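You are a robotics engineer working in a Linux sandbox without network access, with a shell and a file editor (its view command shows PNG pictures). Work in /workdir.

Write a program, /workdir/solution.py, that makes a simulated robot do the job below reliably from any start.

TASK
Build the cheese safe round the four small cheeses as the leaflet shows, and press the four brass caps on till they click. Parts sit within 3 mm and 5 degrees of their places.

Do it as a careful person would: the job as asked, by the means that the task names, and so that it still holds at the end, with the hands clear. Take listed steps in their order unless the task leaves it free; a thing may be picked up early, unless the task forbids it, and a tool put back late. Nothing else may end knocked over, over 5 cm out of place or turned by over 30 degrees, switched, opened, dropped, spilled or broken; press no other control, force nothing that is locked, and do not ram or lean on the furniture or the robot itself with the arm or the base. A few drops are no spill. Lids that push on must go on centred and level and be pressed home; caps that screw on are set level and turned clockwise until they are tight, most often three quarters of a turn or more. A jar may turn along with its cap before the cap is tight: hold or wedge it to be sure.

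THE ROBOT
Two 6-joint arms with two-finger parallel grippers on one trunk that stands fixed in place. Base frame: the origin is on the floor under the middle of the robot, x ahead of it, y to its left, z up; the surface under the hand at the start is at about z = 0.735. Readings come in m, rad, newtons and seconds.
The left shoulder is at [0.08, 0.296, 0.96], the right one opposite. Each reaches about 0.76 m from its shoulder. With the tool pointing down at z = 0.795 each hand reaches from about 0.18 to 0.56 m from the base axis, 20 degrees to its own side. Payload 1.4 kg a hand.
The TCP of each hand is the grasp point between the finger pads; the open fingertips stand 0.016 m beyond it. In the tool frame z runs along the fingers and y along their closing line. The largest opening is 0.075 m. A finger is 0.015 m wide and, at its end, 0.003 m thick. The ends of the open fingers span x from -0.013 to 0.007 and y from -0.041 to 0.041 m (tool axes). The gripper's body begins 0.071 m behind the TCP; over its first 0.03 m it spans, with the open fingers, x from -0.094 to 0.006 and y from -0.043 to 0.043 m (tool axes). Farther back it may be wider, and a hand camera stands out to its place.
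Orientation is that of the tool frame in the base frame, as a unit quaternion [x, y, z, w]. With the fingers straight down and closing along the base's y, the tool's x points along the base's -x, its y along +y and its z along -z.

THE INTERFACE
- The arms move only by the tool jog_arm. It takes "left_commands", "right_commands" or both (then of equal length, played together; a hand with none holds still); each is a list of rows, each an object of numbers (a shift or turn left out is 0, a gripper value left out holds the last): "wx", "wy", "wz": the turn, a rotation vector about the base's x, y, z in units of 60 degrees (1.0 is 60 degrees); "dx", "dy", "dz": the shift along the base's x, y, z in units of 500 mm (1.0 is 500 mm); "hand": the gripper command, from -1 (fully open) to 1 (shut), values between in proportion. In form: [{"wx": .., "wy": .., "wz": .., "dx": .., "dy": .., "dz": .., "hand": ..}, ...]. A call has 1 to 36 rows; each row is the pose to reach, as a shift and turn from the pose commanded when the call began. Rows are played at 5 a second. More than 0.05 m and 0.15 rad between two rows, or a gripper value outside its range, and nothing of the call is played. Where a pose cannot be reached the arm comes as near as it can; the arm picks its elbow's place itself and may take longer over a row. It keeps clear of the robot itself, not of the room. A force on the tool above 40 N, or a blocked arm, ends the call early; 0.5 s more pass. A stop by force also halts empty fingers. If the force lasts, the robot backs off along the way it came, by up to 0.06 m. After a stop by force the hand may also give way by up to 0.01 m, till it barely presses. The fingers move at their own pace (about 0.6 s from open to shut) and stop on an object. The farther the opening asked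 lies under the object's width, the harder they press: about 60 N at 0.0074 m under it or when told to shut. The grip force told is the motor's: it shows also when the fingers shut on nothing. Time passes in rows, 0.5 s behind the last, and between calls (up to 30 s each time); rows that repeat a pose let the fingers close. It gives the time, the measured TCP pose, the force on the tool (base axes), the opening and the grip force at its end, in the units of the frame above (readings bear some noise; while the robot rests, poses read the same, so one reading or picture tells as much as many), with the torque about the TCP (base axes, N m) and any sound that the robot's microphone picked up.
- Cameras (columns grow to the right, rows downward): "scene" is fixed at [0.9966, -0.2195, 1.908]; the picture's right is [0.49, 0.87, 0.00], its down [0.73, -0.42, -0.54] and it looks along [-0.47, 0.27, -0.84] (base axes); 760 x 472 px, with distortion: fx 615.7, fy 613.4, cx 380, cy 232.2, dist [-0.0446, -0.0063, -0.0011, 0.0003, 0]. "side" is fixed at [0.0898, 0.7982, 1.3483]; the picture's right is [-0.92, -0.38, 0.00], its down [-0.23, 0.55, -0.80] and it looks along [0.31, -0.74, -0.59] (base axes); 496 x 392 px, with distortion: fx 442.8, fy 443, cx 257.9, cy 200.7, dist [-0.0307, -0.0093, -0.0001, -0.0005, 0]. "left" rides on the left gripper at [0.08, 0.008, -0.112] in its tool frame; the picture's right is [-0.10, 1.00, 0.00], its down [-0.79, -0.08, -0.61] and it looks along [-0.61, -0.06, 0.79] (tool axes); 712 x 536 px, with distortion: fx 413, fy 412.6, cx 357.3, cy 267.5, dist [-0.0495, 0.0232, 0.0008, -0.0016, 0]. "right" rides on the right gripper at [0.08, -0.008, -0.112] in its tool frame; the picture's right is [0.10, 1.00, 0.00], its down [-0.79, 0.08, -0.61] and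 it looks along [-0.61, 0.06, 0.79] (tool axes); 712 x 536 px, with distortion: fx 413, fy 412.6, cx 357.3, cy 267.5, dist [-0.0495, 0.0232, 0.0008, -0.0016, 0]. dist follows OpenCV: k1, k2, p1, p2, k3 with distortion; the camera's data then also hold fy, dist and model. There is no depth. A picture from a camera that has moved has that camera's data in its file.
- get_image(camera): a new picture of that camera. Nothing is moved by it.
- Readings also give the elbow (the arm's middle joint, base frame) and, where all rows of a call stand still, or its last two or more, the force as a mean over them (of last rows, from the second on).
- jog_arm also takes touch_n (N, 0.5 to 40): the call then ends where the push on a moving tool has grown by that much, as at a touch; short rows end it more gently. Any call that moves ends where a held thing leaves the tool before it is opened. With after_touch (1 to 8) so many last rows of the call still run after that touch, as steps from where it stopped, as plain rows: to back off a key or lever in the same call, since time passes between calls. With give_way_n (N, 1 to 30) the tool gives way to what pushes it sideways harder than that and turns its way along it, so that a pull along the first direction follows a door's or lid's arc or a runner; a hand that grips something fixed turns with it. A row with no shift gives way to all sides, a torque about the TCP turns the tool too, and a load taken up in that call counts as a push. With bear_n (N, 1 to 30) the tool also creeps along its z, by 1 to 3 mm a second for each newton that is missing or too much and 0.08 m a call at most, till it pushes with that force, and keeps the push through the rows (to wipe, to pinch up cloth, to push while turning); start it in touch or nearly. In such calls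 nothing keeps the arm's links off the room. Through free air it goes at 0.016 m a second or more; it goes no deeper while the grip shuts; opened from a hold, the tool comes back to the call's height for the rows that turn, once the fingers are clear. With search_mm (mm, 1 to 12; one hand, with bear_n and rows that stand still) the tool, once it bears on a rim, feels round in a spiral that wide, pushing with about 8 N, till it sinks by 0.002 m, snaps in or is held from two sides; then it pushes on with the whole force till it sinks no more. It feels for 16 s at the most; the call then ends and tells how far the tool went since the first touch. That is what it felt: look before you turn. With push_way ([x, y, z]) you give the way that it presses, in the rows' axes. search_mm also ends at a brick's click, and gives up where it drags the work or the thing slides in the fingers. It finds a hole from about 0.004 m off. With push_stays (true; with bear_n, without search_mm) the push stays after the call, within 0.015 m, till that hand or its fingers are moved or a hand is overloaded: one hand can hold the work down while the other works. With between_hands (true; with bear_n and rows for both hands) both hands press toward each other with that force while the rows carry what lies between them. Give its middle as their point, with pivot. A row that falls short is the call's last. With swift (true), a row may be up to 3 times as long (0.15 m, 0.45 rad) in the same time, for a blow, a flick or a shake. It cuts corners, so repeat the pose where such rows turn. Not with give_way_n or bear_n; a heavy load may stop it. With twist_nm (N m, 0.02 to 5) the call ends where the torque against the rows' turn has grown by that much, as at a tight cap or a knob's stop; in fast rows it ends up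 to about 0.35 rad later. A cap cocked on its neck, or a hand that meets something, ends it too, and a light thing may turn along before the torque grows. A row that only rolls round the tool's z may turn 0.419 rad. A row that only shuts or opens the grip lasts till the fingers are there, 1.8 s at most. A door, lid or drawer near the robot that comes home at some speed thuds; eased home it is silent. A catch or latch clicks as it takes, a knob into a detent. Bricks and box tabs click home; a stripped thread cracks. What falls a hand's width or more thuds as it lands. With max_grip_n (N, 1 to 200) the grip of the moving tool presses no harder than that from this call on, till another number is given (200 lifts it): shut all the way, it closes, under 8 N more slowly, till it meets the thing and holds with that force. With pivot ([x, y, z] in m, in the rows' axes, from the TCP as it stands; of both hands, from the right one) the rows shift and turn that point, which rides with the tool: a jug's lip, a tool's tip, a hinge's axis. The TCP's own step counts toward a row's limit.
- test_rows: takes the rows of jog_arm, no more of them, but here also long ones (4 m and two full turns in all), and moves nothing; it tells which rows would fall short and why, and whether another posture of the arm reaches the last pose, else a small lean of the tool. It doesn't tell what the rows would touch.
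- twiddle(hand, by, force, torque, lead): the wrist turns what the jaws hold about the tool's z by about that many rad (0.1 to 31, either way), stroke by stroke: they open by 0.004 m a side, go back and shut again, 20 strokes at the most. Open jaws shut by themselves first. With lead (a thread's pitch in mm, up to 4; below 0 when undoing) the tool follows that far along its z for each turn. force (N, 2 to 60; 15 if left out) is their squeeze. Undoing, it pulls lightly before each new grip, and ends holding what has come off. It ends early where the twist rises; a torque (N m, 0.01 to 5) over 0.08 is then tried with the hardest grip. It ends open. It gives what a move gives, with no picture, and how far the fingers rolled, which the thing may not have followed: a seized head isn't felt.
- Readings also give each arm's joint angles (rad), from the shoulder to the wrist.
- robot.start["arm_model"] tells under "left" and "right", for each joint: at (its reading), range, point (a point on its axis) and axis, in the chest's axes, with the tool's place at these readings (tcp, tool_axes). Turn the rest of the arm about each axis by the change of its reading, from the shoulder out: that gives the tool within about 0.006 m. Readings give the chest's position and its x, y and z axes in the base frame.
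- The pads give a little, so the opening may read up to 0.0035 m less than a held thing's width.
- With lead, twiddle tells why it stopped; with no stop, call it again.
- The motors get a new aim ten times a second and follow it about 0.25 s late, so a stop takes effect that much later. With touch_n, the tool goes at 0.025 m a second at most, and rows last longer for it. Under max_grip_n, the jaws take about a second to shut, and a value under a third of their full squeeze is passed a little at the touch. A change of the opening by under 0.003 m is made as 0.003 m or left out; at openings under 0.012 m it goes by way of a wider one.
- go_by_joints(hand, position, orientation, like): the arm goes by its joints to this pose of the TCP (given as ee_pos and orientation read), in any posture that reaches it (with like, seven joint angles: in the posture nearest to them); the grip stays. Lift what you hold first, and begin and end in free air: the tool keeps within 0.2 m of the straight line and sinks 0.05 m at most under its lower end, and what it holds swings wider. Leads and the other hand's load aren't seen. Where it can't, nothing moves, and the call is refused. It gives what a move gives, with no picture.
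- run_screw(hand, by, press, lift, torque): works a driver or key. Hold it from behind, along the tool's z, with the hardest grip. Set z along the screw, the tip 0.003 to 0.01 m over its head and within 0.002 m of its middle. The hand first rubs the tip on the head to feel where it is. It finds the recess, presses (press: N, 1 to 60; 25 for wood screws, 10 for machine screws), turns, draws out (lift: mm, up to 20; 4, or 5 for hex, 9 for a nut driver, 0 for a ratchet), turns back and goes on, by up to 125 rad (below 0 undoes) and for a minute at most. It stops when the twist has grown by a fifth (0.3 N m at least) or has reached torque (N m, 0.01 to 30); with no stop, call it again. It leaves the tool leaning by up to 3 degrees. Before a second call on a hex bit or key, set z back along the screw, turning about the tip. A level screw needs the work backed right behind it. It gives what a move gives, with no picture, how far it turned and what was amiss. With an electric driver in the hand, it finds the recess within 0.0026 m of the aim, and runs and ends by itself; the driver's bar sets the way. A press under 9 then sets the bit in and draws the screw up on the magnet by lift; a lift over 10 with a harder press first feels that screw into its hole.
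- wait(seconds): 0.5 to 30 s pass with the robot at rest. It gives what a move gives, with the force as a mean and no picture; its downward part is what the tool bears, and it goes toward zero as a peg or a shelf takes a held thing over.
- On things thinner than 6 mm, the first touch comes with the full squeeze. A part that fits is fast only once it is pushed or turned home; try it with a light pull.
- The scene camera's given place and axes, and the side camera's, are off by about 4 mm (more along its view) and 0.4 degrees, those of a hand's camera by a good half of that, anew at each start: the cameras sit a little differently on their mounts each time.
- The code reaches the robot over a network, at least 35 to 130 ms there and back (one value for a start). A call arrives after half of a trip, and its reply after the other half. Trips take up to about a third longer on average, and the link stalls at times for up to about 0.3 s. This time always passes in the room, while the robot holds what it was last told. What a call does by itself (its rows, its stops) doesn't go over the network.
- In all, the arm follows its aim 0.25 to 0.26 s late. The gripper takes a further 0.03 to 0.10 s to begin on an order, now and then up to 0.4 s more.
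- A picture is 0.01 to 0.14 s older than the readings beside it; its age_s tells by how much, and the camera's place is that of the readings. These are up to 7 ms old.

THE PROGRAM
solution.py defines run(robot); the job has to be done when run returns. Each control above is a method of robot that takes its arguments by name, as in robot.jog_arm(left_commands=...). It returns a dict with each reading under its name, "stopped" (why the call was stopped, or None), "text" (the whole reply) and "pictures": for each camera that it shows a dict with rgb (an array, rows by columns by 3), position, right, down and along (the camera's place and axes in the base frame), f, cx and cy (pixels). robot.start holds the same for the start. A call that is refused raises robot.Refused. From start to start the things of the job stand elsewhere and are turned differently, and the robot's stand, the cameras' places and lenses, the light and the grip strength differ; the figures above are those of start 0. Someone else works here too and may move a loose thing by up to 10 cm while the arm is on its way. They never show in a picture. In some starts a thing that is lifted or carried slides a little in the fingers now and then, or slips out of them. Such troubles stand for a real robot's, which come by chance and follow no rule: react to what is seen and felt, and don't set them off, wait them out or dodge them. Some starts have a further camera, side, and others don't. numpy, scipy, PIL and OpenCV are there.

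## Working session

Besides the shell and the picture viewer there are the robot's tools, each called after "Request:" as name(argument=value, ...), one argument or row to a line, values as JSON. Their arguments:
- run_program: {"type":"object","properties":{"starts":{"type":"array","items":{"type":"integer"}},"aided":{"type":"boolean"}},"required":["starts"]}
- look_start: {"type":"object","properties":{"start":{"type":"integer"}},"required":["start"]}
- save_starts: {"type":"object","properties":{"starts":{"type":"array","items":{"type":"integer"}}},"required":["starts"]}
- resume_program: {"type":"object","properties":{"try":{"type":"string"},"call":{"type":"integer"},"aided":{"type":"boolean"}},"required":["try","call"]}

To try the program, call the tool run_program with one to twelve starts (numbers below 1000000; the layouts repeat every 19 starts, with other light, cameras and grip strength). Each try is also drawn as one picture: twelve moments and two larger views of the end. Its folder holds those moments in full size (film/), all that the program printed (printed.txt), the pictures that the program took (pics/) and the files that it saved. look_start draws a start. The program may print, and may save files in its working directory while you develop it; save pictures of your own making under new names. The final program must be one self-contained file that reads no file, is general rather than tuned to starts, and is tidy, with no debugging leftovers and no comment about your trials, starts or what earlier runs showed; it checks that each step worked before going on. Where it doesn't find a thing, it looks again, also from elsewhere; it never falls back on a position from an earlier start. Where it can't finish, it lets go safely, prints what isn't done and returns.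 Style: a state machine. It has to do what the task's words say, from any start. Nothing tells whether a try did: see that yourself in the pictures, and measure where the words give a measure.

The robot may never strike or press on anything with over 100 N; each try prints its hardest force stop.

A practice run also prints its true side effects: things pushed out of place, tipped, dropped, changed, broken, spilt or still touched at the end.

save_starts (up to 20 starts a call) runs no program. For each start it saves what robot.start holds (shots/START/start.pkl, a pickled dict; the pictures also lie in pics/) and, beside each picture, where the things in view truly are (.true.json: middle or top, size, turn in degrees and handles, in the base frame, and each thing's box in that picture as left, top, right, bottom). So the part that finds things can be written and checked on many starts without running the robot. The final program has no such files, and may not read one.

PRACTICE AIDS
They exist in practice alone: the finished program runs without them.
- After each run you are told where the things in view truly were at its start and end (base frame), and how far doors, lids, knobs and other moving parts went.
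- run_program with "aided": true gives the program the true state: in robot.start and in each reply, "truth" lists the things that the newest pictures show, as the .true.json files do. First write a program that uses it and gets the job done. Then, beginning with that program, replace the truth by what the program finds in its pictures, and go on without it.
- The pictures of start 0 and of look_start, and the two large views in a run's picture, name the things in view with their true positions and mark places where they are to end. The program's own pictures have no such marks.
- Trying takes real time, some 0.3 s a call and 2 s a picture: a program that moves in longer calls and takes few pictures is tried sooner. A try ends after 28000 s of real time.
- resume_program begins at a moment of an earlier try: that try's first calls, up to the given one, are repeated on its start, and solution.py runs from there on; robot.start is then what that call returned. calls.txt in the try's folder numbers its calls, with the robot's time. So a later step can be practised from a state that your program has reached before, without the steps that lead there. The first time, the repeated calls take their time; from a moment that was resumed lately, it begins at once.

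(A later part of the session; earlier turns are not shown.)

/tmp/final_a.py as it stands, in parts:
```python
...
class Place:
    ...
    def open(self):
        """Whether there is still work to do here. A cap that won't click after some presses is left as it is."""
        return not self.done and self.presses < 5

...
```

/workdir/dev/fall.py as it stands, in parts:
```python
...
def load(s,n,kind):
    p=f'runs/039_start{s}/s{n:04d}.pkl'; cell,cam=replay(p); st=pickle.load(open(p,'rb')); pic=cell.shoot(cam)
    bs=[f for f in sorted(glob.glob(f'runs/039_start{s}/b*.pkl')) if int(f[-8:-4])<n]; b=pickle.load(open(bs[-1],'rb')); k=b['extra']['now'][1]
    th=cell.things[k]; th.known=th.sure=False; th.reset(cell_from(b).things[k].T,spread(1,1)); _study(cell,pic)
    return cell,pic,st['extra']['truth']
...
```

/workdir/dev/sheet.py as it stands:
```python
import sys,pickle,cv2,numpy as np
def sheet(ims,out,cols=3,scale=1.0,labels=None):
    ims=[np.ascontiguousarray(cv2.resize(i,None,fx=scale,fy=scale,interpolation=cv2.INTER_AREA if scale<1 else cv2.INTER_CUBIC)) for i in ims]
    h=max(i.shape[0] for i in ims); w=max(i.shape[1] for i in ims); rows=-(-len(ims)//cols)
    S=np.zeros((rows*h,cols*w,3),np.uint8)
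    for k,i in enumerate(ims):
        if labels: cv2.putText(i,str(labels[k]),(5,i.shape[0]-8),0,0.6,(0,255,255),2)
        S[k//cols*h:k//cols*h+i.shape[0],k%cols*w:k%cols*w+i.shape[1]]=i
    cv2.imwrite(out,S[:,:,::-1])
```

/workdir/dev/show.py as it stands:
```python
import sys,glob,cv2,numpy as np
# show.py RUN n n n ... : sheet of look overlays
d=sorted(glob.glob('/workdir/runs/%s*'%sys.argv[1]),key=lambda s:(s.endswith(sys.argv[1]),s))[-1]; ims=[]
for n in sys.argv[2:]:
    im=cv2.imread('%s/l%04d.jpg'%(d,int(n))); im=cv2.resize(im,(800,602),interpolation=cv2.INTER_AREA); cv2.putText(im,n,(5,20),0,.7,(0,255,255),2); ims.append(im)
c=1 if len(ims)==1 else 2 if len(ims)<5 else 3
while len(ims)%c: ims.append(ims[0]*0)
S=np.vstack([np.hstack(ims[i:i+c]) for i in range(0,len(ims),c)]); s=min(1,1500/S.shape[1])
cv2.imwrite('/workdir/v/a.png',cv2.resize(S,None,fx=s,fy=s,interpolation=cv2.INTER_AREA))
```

View /workdir/v/a.png

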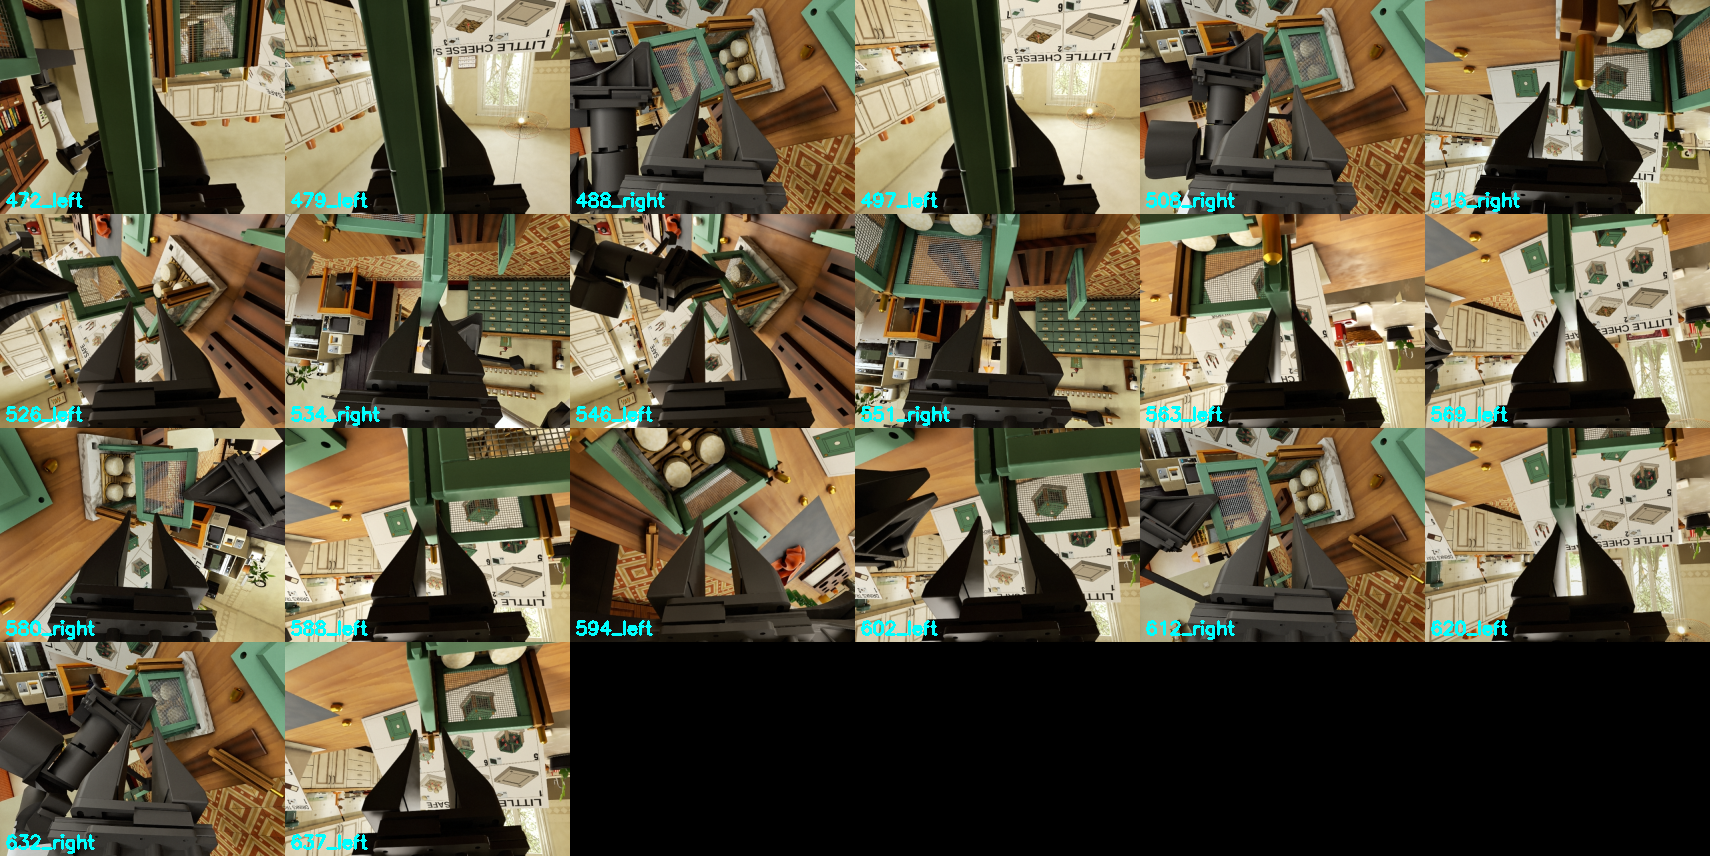

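```bash
cd /workdir && cat > dev/pics.py <<'E'
import sys; sys.path.insert(0,'/workdir/dev')
from sheet import sheet
import glob,cv2,os
d=glob.glob('/workdir/runs/%s*'%sys.argv[1])[0]+'/pics/'; a,b=int(sys.argv[2]),int(sys.argv[3]); step=int(sys.argv[4]); cols=int(sys.argv[5]) if len(sys.argv)>5 else 4
num=lambda f:int(os.path.basename(f).split('_')[0])
fs=[f for f in sorted(glob.glob(d+'*.png'),key=num) if a<=num(f)<=b and (len(sys.argv)<7 or sys.argv[6] in f)][::step][:cols*cols]
sheet([cv2.imread(f)[:,:,::-1] for f in fs],'/workdir/v/a.png',cols,1700/712/cols,[os.path.basename(f)[:-4] for f in fs])
E
python3 dev/pics.py 047_start108 512 582 1 4 left; sed -n '510,582p' runs/047_start108/calls.txt | awk '{printf "%s:%s%s ",$1,substr($4,1,1),(NF>4?$0:"")}'
```

```text
510:j 511:j 512:g 513:j 514:g 515:j 516:j 517:g 518:g 519:j 520:j 521:j 522:j 523:j 524:g 525:g 526:j 527:j 528:g 529:g 530:j 531:j 532:j 533:j 534:j 535:g 536:g 537:j 538:j 539:g 540:g 541:j 542:g 543:j 544:g 545:j 546:j 547:g 548:j 549:g 550:j 551:j 552:j 553:g 554:j 555:g 556:j 557:j 558:j 559:g 560:g 561:j 562:j 563:j 564:j 565:j 566:g 567:g 568:j 569:j 570:j 571:g 572:g 573:j 574:j 575:j 576:j 577:j 578:g 579:g 580:j 581:j 582:g 
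```

View /workdir/v/a.png

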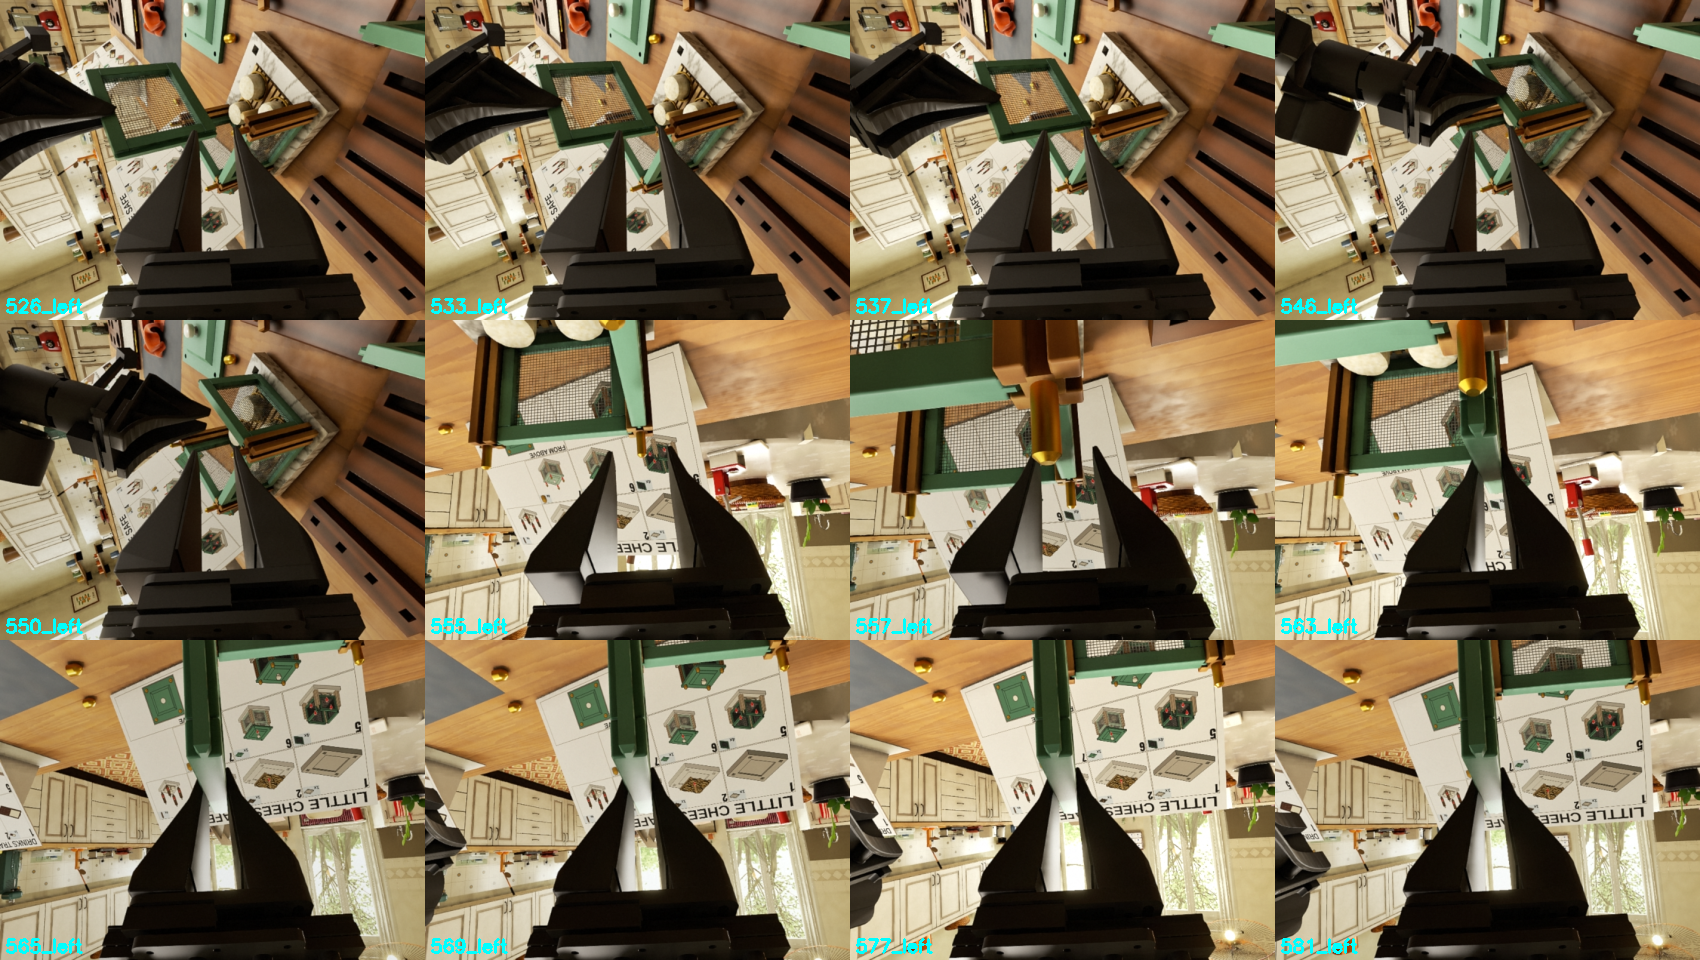

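```bash
cd /workdir && python3 dev/pics.py 047_start108 330 515 4 5
```

```text
(no output)
```

View /workdir/v/a.png

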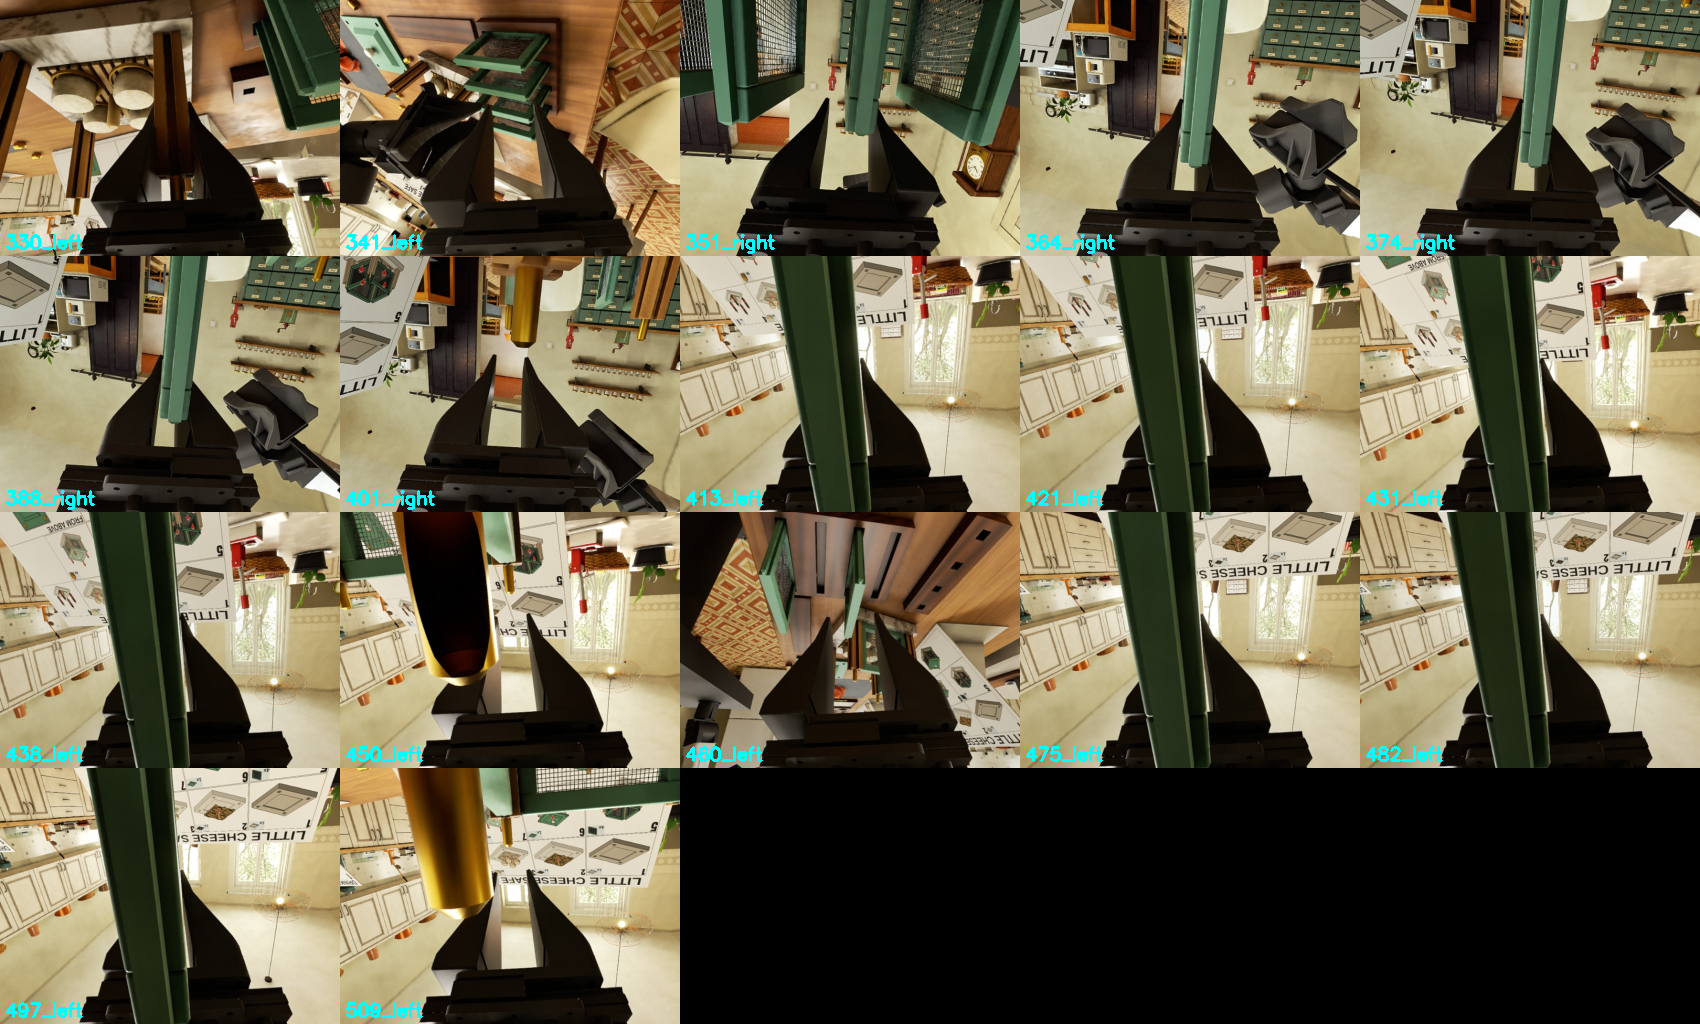

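```bash
cd /workdir && python3 - <<'E'
import sys; sys.path.insert(0,'dev')
from sheet import sheet
import glob,cv2,os
d='runs/047_start108/pics/'
num=lambda f:int(os.path.basename(f).split('_')[0])
fs=sorted(glob.glob(d+'*.png'),key=num)
print([os.path.basename(f)[:-4].replace('_left','L').replace('_right','R') for f in fs if 250<=num(f)<=530])
E
python3 dev/pics.py 047_start108 410 525 2 4 right
```

```text
['251R', '252L', '255R', '256L', '267R', '268L', '271R', '272L', '275L', '277L', '281L', '285L', '288R', '289L', '299R', '300L', '303R', '304L', '307L', '309L', '314L', '316L', '320R', '321L', '329R', '330L', '333R', '334L', '339R', '341L', '344R', '346L', '349R', '351R', '358R', '360R', '363L', '364R', '370L', '371R', '373L', '374R', '382L', '383R', '387L', '388R', '395L', '396R', '400L', '401R', '404L', '406L', '410L', '413L', '417R', '418L', '420R', '421L', '427R', '428L', '430R', '431L', '433R', '434L', '437R', '438L', '444R', '445L', '449R', '450L', '453L', '455L', '458L', '460L', '463L', '465L', '472L', '475L', '478R', '479L', '481R', '482L', '488R', '489L', '496R', '497L', '504R', '505L', '508R', '509L', '513R', '516R', '520R', '523R', '526L', '527R']
```

View /workdir/v/a.png

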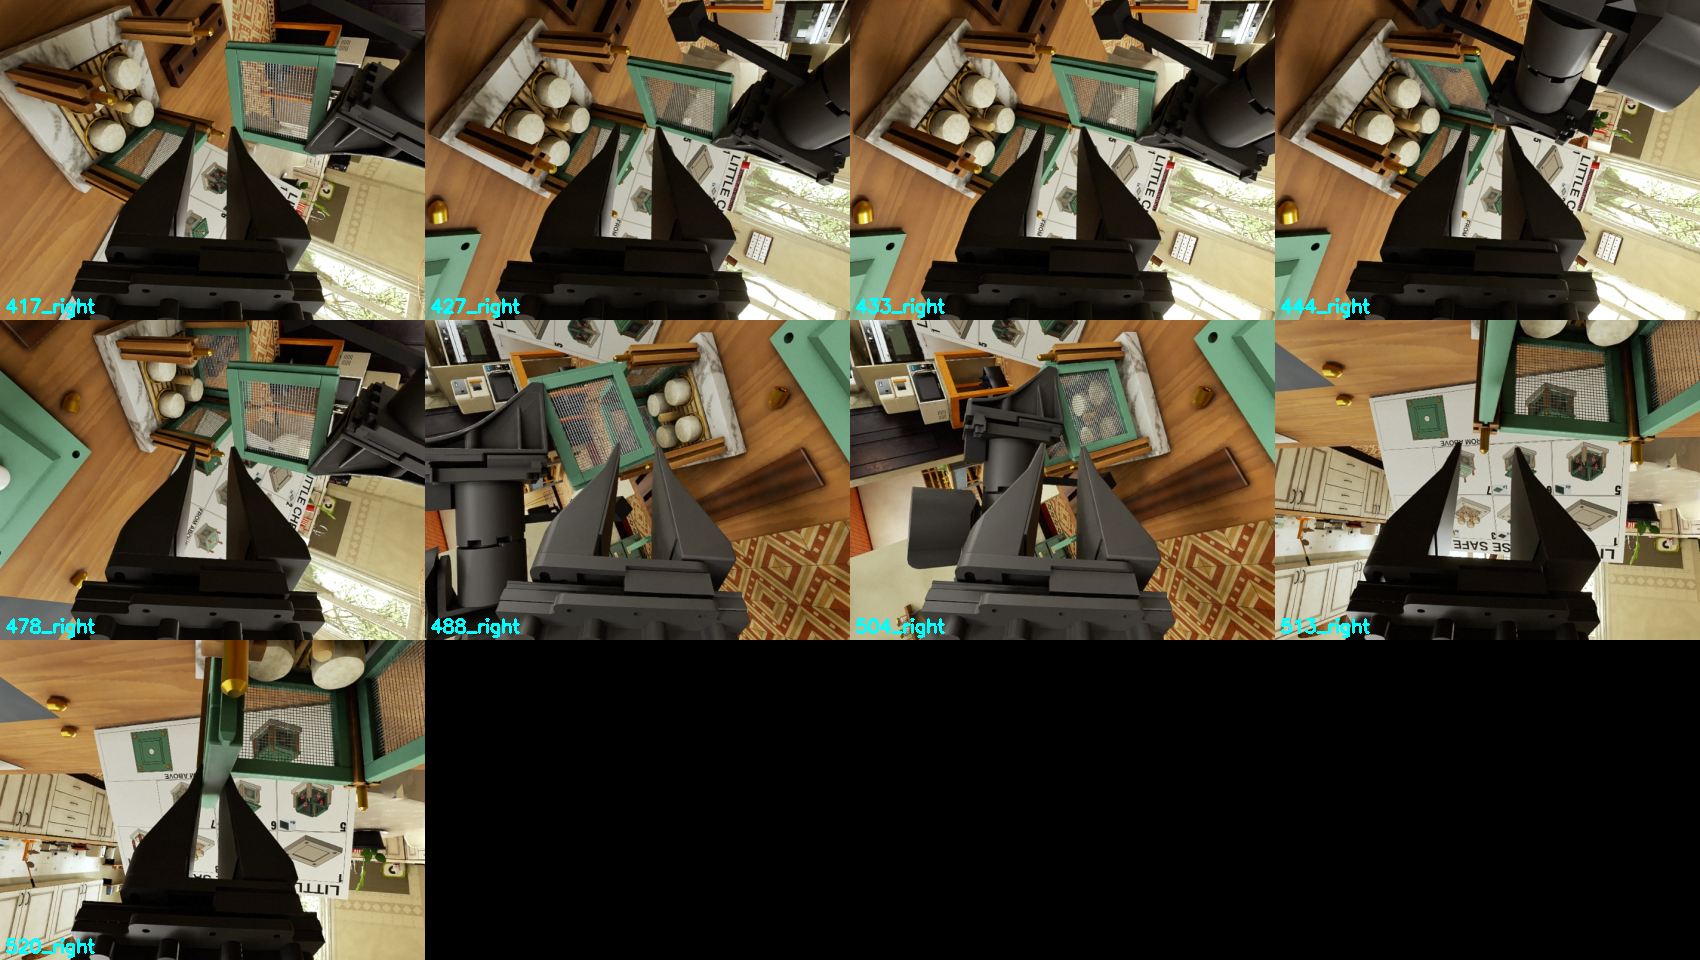

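```bash
cd /workdir && for f in runs/03[5-8]_*/log.txt; do n=$(grep -c "panel sits askew" $f); m=$(grep -c "panel rests" $f); k=$(grep -c "panel did not" $f); [ $((n+m+k)) -gt 0 ] && echo -n "$f $n $m $k; " | sed 's/runs.//;s/.log.txt//'; done; echo; cat dev/lg.sh; dev/lg.sh 038_start59 425 470 | grep -v look | cut -c1-140
```

```text
035_start41 0 1 1; 035_start45 0 12 0; 035_start48 0 0 1; 035_start55 0 5 9; 038_start59 2 0 0; 038_start60 0 1 0; 038_start64 2 3 1; 038_start65 1 0 0; 038_start74 0 3 0; 
#!/bin/bash
# lg.sh [run] : short log of a run
d=/workdir/runs/$1; [ -d $d ] || d=$(ls -d /workdir/runs/${1}* | tail -1); echo $d
python3 - "$d" "${2:-0}" "${3:-99999}" <<'PY'
import sys,re
for l in open(sys.argv[1]+'/log.txt'):
    m=re.match(r'\[(\d+)\]',l)
    if m and not int(sys.argv[2])<=int(m[1])<=int(sys.argv[3]): continue
    if ' look ' in l: l=re.sub(r' n\d+ s0?([\d.]+) x(\d+) d\S+ r\S+',lambda m:' '+m[1]+('x'+m[2] if int(m[2])>9 else ''),l).replace(' | ',' ')
    print(re.sub(r'  +',' ',l.rstrip())[:170])
PY
tail -4 $d/printed.txt
/workdir/runs/038_start59
[425] offset [ 4.64 -1.55 149.71 -0.35 -1.18 -0.86] ERR 0.2 -1.2 0.2 yaw -0.9 tilt 1.2/1.0
[425] doubt 0.36212045207908466
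[425] == slot_in
[429] offset [ -1.68 -0.79 120.11 -0.6 5.36 0.03] ERR 1.0 -1.3 -0.6 yaw -0.0 tilt 5.4/5.0
[430] offset [ -9.3 0.81 121.75 -0.07 8.38 0.22] ERR -3.8 -0.2 0.7 yaw 0.2 tilt 8.4/5.0
[430] miss [-7.97 1.55 -0.01] 2.5
[435] offset [ -1.78 -0.76 121.72 -0.71 5.63 0.11] ERR -3.7 0.3 -0.0 yaw 0.1 tilt 5.7/3.0
[436] offset [ 0.75 -1.97 118.86 -1.35 3.94 -0.31] ERR -2.8 -0.3 -2.8 yaw -0.4 tilt 4.2/3.0
[436] miss [ 2.85 -1.48 -0.02] 4.5
[441] offset [ -2.06 -0.35 120.01 -0.38 5.48 0.07] ERR -2.2 0.2 -2.7 yaw 0.0 tilt 5.5/4.0
[442] offset [ -2.42 -0.34 119.99 -0.46 5.44 -0.11] ERR -2.6 0.3 -2.8 yaw -0.1 tilt 5.5/4.0
[442] miss [-0.53 0.29 -0.02] 4.0
[443] nod [ 0.14 1.37 -6.36] [-2.05 0.79 -1.2 ]
[448] offset [ 3.06 -1.13 112.49 -0.8 3.75 1.14] ERR -2.7 0.3 0.9 yaw 1.1 tilt 3.8/4.0
[449] offset [ 1.26 -0.59 109.75 -0.65 5.23 0.1 ] ERR -3.1 0.6 -2.0 yaw 0.1 tilt 5.3/4.0
[449] miss [ 0.37 0.25 -0.01] 5.5
[450] nod [ 0.72 0.96 -5.72] [-0.14 -0.08 -0.4 ]
[451] level [-1.1 0.59 91.36 0.09 0.37 0.3 ] [-0.72 0.23 -0.24]
[452] == press_home
[453] press [-1.96 1.36 8.61 -0.07 0.34 0.44] [-1.42 0.29 5.59]
[455] offset [ 1.94 -1.67 13.94 -0.4 -0.66 0.41] ERR -0.9 -0.4 0.4 yaw 0.4 tilt 0.8/1.0
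[456] offset [ 2.7 -2.07 13.28 -0.29 -0.62 0.4 ] ERR -0.1 -0.9 -0.2 yaw 0.4 tilt 0.7/1.0
[456] == release
[458] == inspect
[459] offset [12.24 -6.25 6.27 1. -1.6 1.09] ERR 8.5 -6.4 -7.3 yaw 1.1 tilt 1.9/1.0
[460] offset [ 2.97 0.48 11.79 -0.43 -0.87 0.32] ERR -0.1 1.7 -1.7 yaw 0.3 tilt 1.0/1.0
[462] offset [ 2.12 0.94 11.3 -0.16 -0.67 0.35] ERR -0.8 1.9 -2.2 yaw 0.3 tilt 0.7/1.0
[464] offset [ 2.14 0.9 11.28 -0.18 -0.68 0.34] ERR -0.7 1.9 -2.2 yaw 0.3 tilt 0.7/1.0
[464] TROUBLE the panel sits askew
[464] == recover
[464] == choose
[464] move panel left 1.0 [0.42 0.1 0.78] Place tilt 29 30 [0.42 0.1 0.77] [ 0. 0. 107.] 0.0
[464] == reach
[468] reach True True 0.1 0.0
[468] == grasp
T 464 the panel sits askew
T 573 the panel sits askew
The cheese safe is built.
836 calls 175 s cpu
```

```bash
cd /workdir && python3 dev/show.py 038_start59 445 451 455 456 462 464
```

```text
[ WARN:0@0.010] global loadsave.cpp:275 findDecoder imread_('/workdir/runs/038_start59/l0445.jpg'): can't open/read file: check file path/integrity
Traceback (most recent call last):
  File "/workdir/dev/show.py", line 5, in <module>
    im=cv2.imread('%s/l%04d.jpg'%(d,int(n))); im=cv2.resize(im,(800,602),interpolation=cv2.INTER_AREA); cv2.putText(im,n,(5,20),0,.7,(0,255,255),2); ims.append(im)
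                                                 ~~~~~~~~~~^^^^^^^^^^^^^^^^^^^^^^^^^^^^^^^^^^^^^^^^^^^
cv2.error: OpenCV(4.12.0) /io/opencv/modules/imgproc/src/resize.cpp:4208: error: (-215:Assertion failed) !ssize.empty() in function 'resize'
```

```bash
cd /workdir && python3 dev/show.py 038_start59 448 455 459 464; dev/lg.sh 038_start59 429 460 | grep look | cut -c1-170
```

```text
[429] look right 0.2s base0 .82 panel1 .79
[430] look left 0.4s base0 .83 panel1 .63 roof0 .76 panel1 .60 panel1 .77 panel1 .84 panel1 .73
[435] look right 0.6s base0 .68 !panel1 .42 base0 .68 base0 .83 !panel1 .40 !panel1 .65 !panel1 .65 !panel1 .65
[436] look left 0.2s base0 .82 panel1 .66 roof0 .75 panel1 .66 panel1 .96
[441] look right 0.4s base0 .80 !panel1 .37 !panel1 .37 !panel1 .59 !panel1 .63 !panel1 .62
[442] look left 0.2s base0 .82 panel1 .79 roof0 .78
[448] look right 0.5s base0 .65 panel1 .50 base0 .65 base0 .82 panel1 .51 panel1 .69 panel1 .70 panel1 .69
[449] look left 0.2s base0 .80 panel1 .52 roof0 .66 panel1 .51 panel1 .96
[455] look right 0.4s !base0 .50 panel1 .96x13 !base0 .50 !base0 .62x16 !base0 .62
[456] look left 0.4s !base0 .38 panel1 1.00 !base0 .35 !base0 .43 !base0 .38
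[459] look right 0.5s !base0 .48 panel1 .48 !base0 .48 !base0 .52 !base0 .60 panel1 .48 panel1 .47 panel1 .77x12
[460] look left 0.5s !base0 .36 panel1 .37x20 roof0 .90 !base0 .25 !base0 .39 !base0 .47 panel1 .19 panel1 .90x18
```

View /workdir/v/a.png

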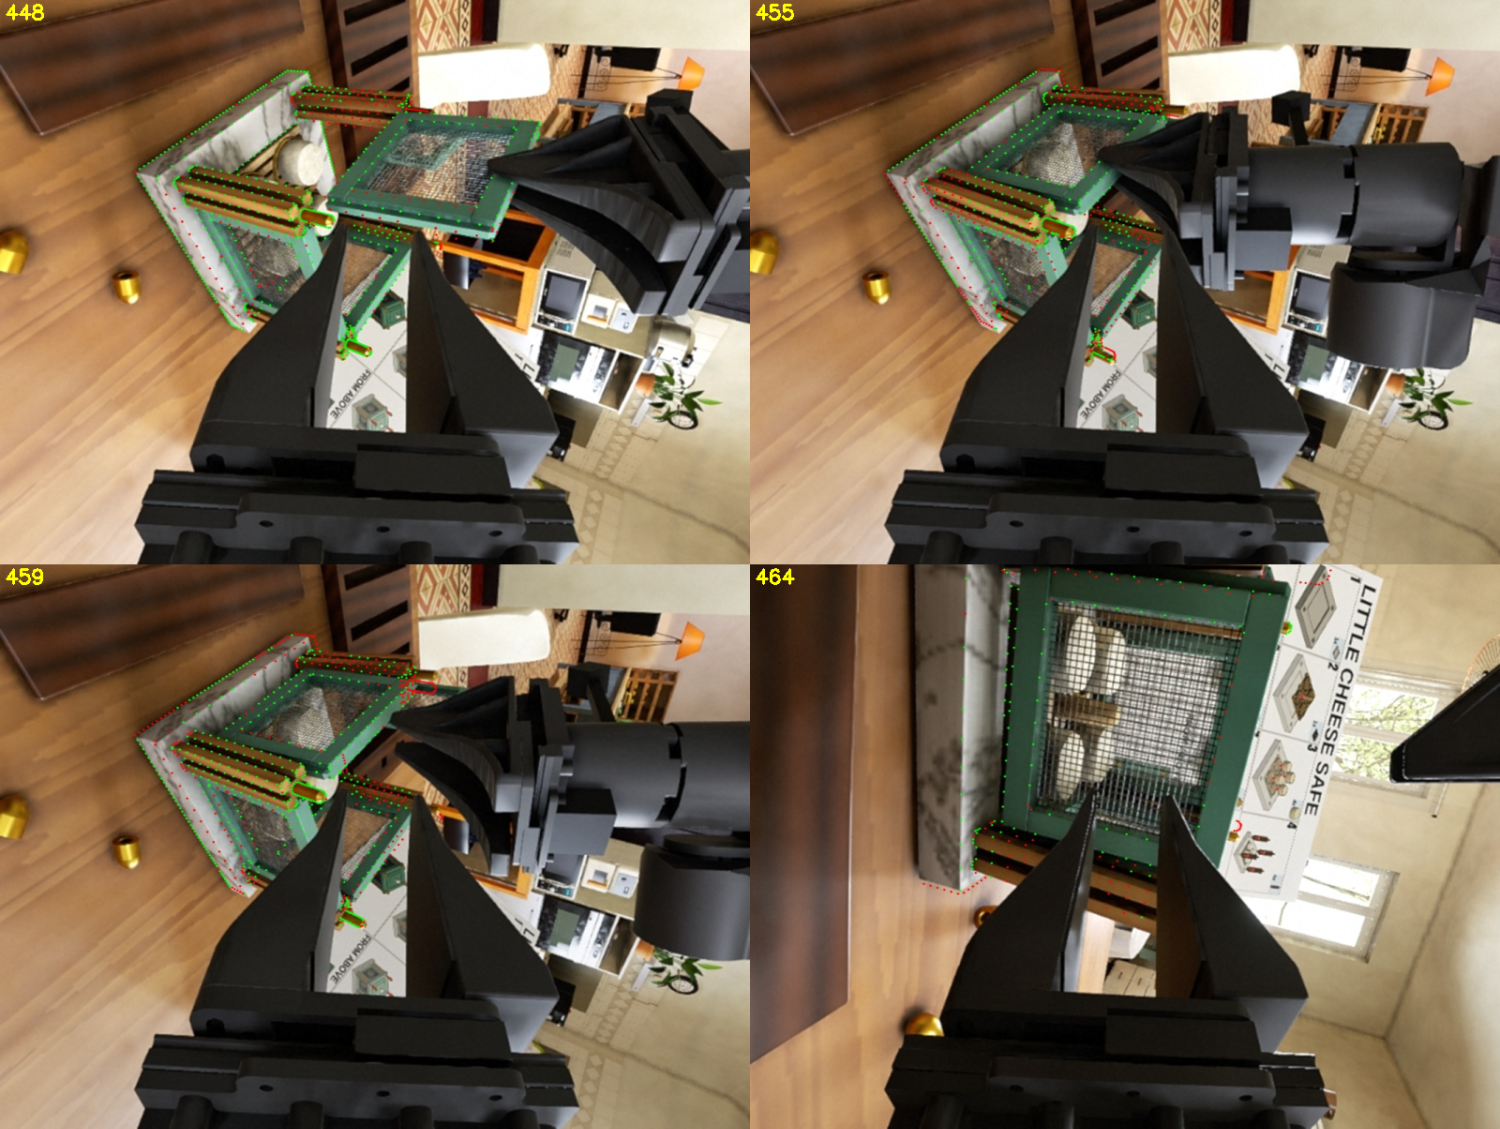

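```bash
cd /workdir && python3 - <<'E'
import sys; sys.path.insert(0,'dev')
from sheet import sheet
import cv2,pickle
def im(run,n):
    st=pickle.load(open(f'runs/{run}/s{n:04d}.pkl','rb')); return cv2.imdecode(st['extra']['data']['rgb'],1),st['extra']['truth']
for n in (448,455,459,464,468):
    a,t=im('038_start59',n)
    print(n,[(u['name'][-5:],[round(v*1000,1) for v in u['centre']],round(u['yaw'],1),u['tilt']) for u in t if any(k in u['name'] for k in('base','post','panel')) and u['centre'][1]<.2])
sheet([im('038_start59',448)[0][40:340,110:510],im('038_start59',459)[0][40:340,110:510],im('038_start59',462)[0][0:300,150:550],cv2.imread('runs/047_start108/pics/513_right.png')[:300,250:650,::-1]],'v/a.png',2,2.1)
E
```

```text
448 [(' base', [481.0, 113.0, 749.0], -84.0, 0), (' post', [542.0, 191.0, 821.0], -174.0, 0), (' post', [404.0, 178.0, 821.0], -84.0, 3), (' post', [419.0, 36.0, 821.0], -175.0, 0), (' post', [558.0, 51.0, 821.0], -84.0, 0), ('panel', [489.0, 43.0, 817.0], -174.0, 0), ('panel', [411.0, 115.0, 929.0], -84.0, 4), ('panel', [550.0, 121.0, 817.0], 97.0, 0)]
455 [(' base', [481.0, 113.0, 749.0], -84.0, 0), (' post', [542.0, 191.0, 821.0], -174.0, 0), (' post', [403.0, 181.0, 822.0], -84.0, 5), (' post', [419.0, 31.0, 822.0], -174.0, 5), (' post', [559.0, 47.0, 822.0], -84.0, 4), ('panel', [490.0, 40.0, 818.0], -173.0, 4), ('panel', [412.0, 108.0, 831.0], -84.0, 1), ('panel', [550.0, 121.0, 817.0], 97.0, 0)]
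459 [(' base', [481.0, 113.0, 749.0], -84.0, 0), (' post', [542.0, 191.0, 821.0], -174.0, 0), (' post', [403.0, 181.0, 822.0], -84.0, 5), (' post', [419.0, 31.0, 822.0], -174.0, 4), (' post', [559.0, 48.0, 822.0], -84.0, 3), ('panel', [490.0, 40.0, 818.0], -173.0, 4), ('panel', [412.0, 108.0, 831.0], -84.0, 1), ('panel', [550.0, 121.0, 817.0], 97.0, 0)]
464 [(' base', [481.0, 113.0, 749.0], -84.0, 0), (' post', [542.0, 191.0, 821.0], -174.0, 0), (' post', [403.0, 181.0, 822.0], -84.0, 5), (' post', [419.0, 31.0, 822.0], -174.0, 4), (' post', [559.0, 48.0, 822.0], -84.0, 3), ('panel', [490.0, 40.0, 818.0], -173.0, 4), ('panel', [412.0, 108.0, 831.0], -84.0, 1), ('panel', [550.0, 121.0, 817.0], 97.0, 0)]
468 [(' base', [481.0, 113.0, 749.0], -84.0, 0), (' post', [542.0, 191.0, 821.0], -174.0, 0), (' post', [403.0, 181.0, 822.0], -84.0, 5), (' post', [419.0, 31.0, 822.0], -174.0, 4), (' post', [559.0, 48.0, 822.0], -84.0, 3), ('panel', [490.0, 40.0, 818.0], -173.0, 4), ('panel', [412.0, 108.0, 831.0], -84.0, 1), ('panel', [550.0, 121.0, 817.0], 97.0, 0)]
```

View /workdir/v/a.png

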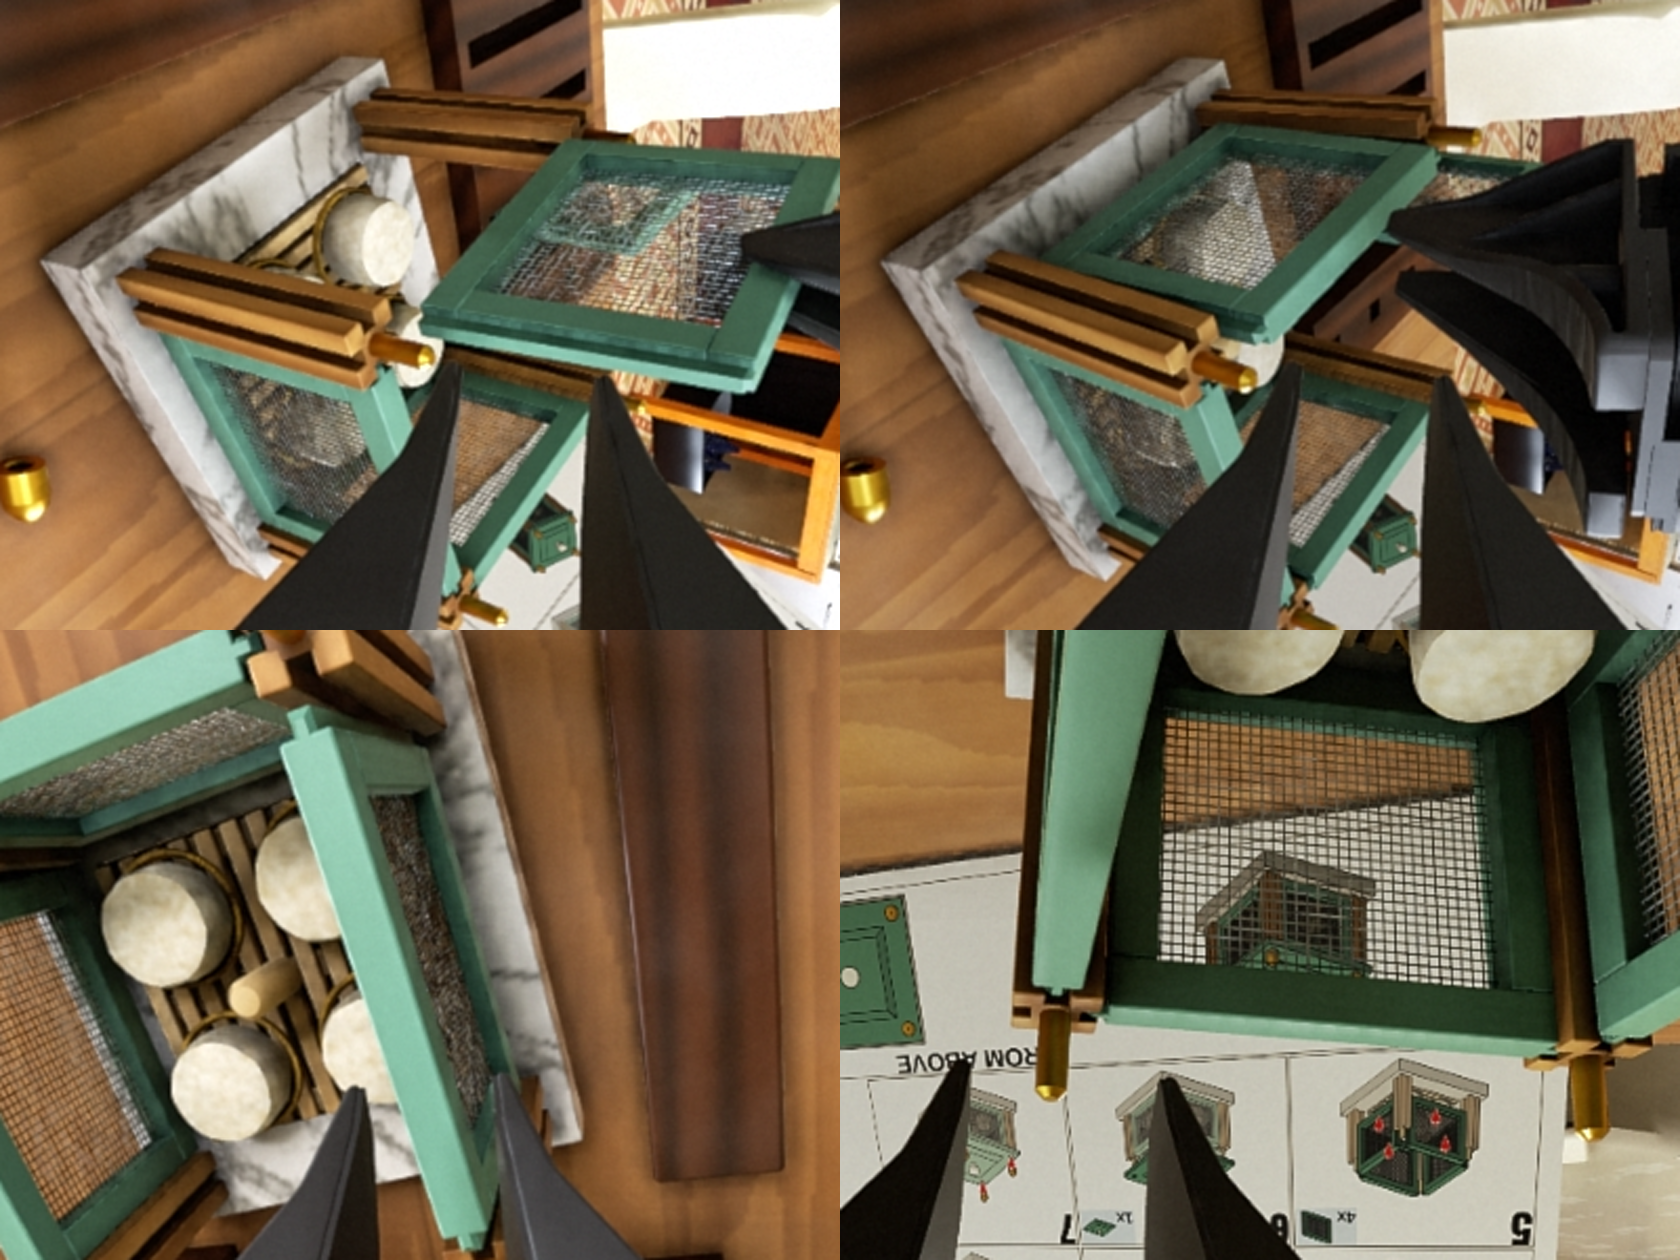

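```bash
cd /workdir && python3 - <<'E'
import sys; sys.path.insert(0,'dev')
from sheet import sheet
import cv2,pickle
f=lambda n:cv2.imread('runs/047_start108/pics/%s.png'%n)[:,:,::-1]
sheet([f('496_right')[:330,150:620],f('504_right')[:330,150:620],f('508_right')[:330,150:620],f('516_right')[:330,150:620],f('520_right')[:330,150:620],f('523_right')[:330,150:620]],'v/a.png',3,1.2)
E
```

```text
(no output)
```

View /workdir/v/a.png

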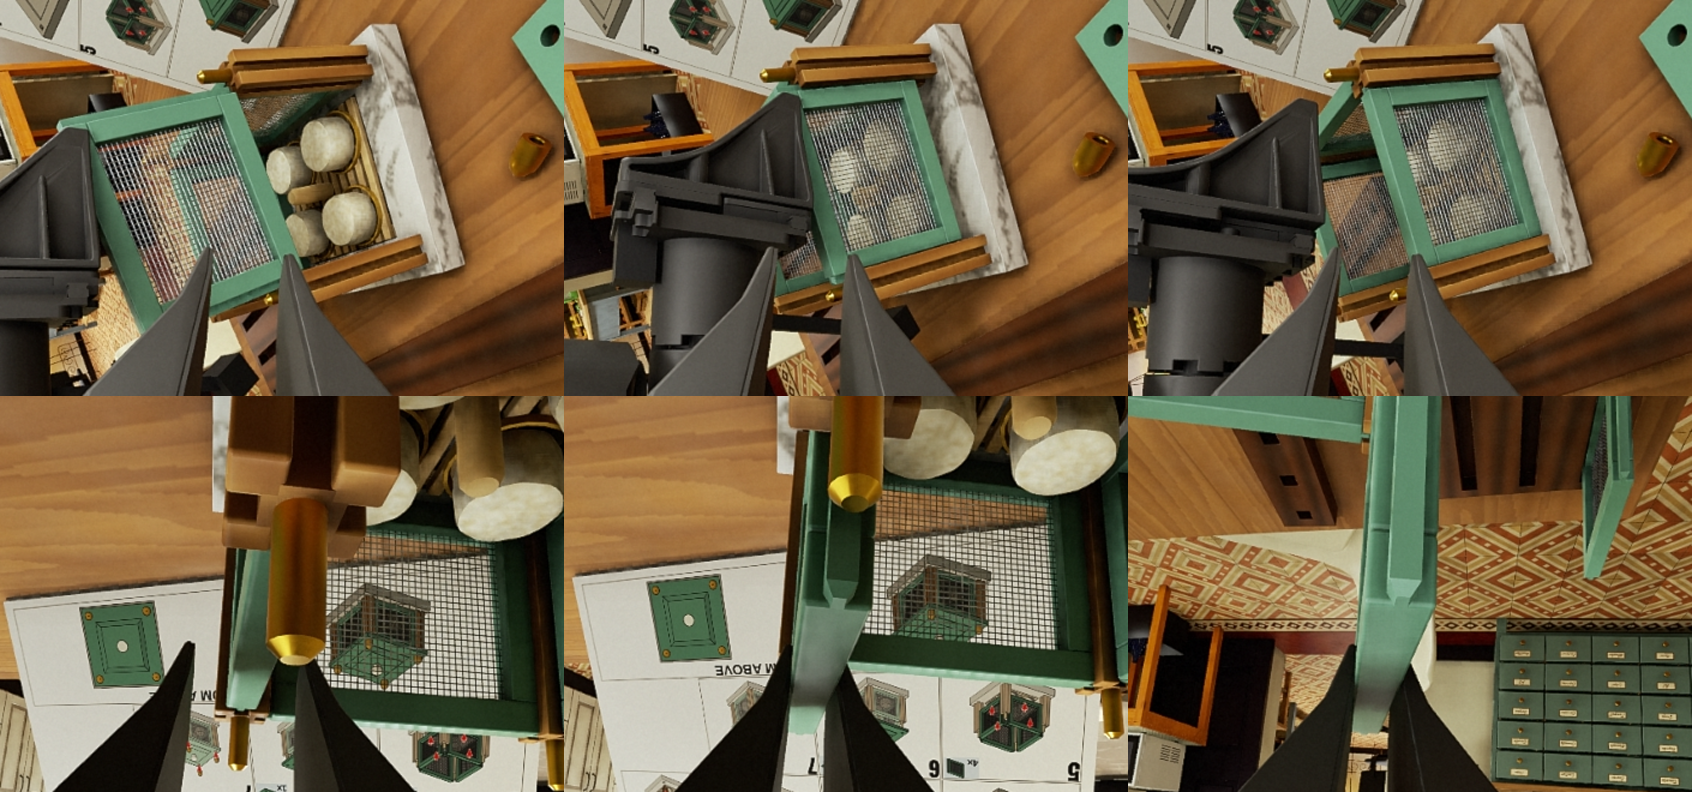

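```bash
cd /workdir && python3 dev/pics.py 047_start101 100 900 17 5
```

```text
(no output)
```

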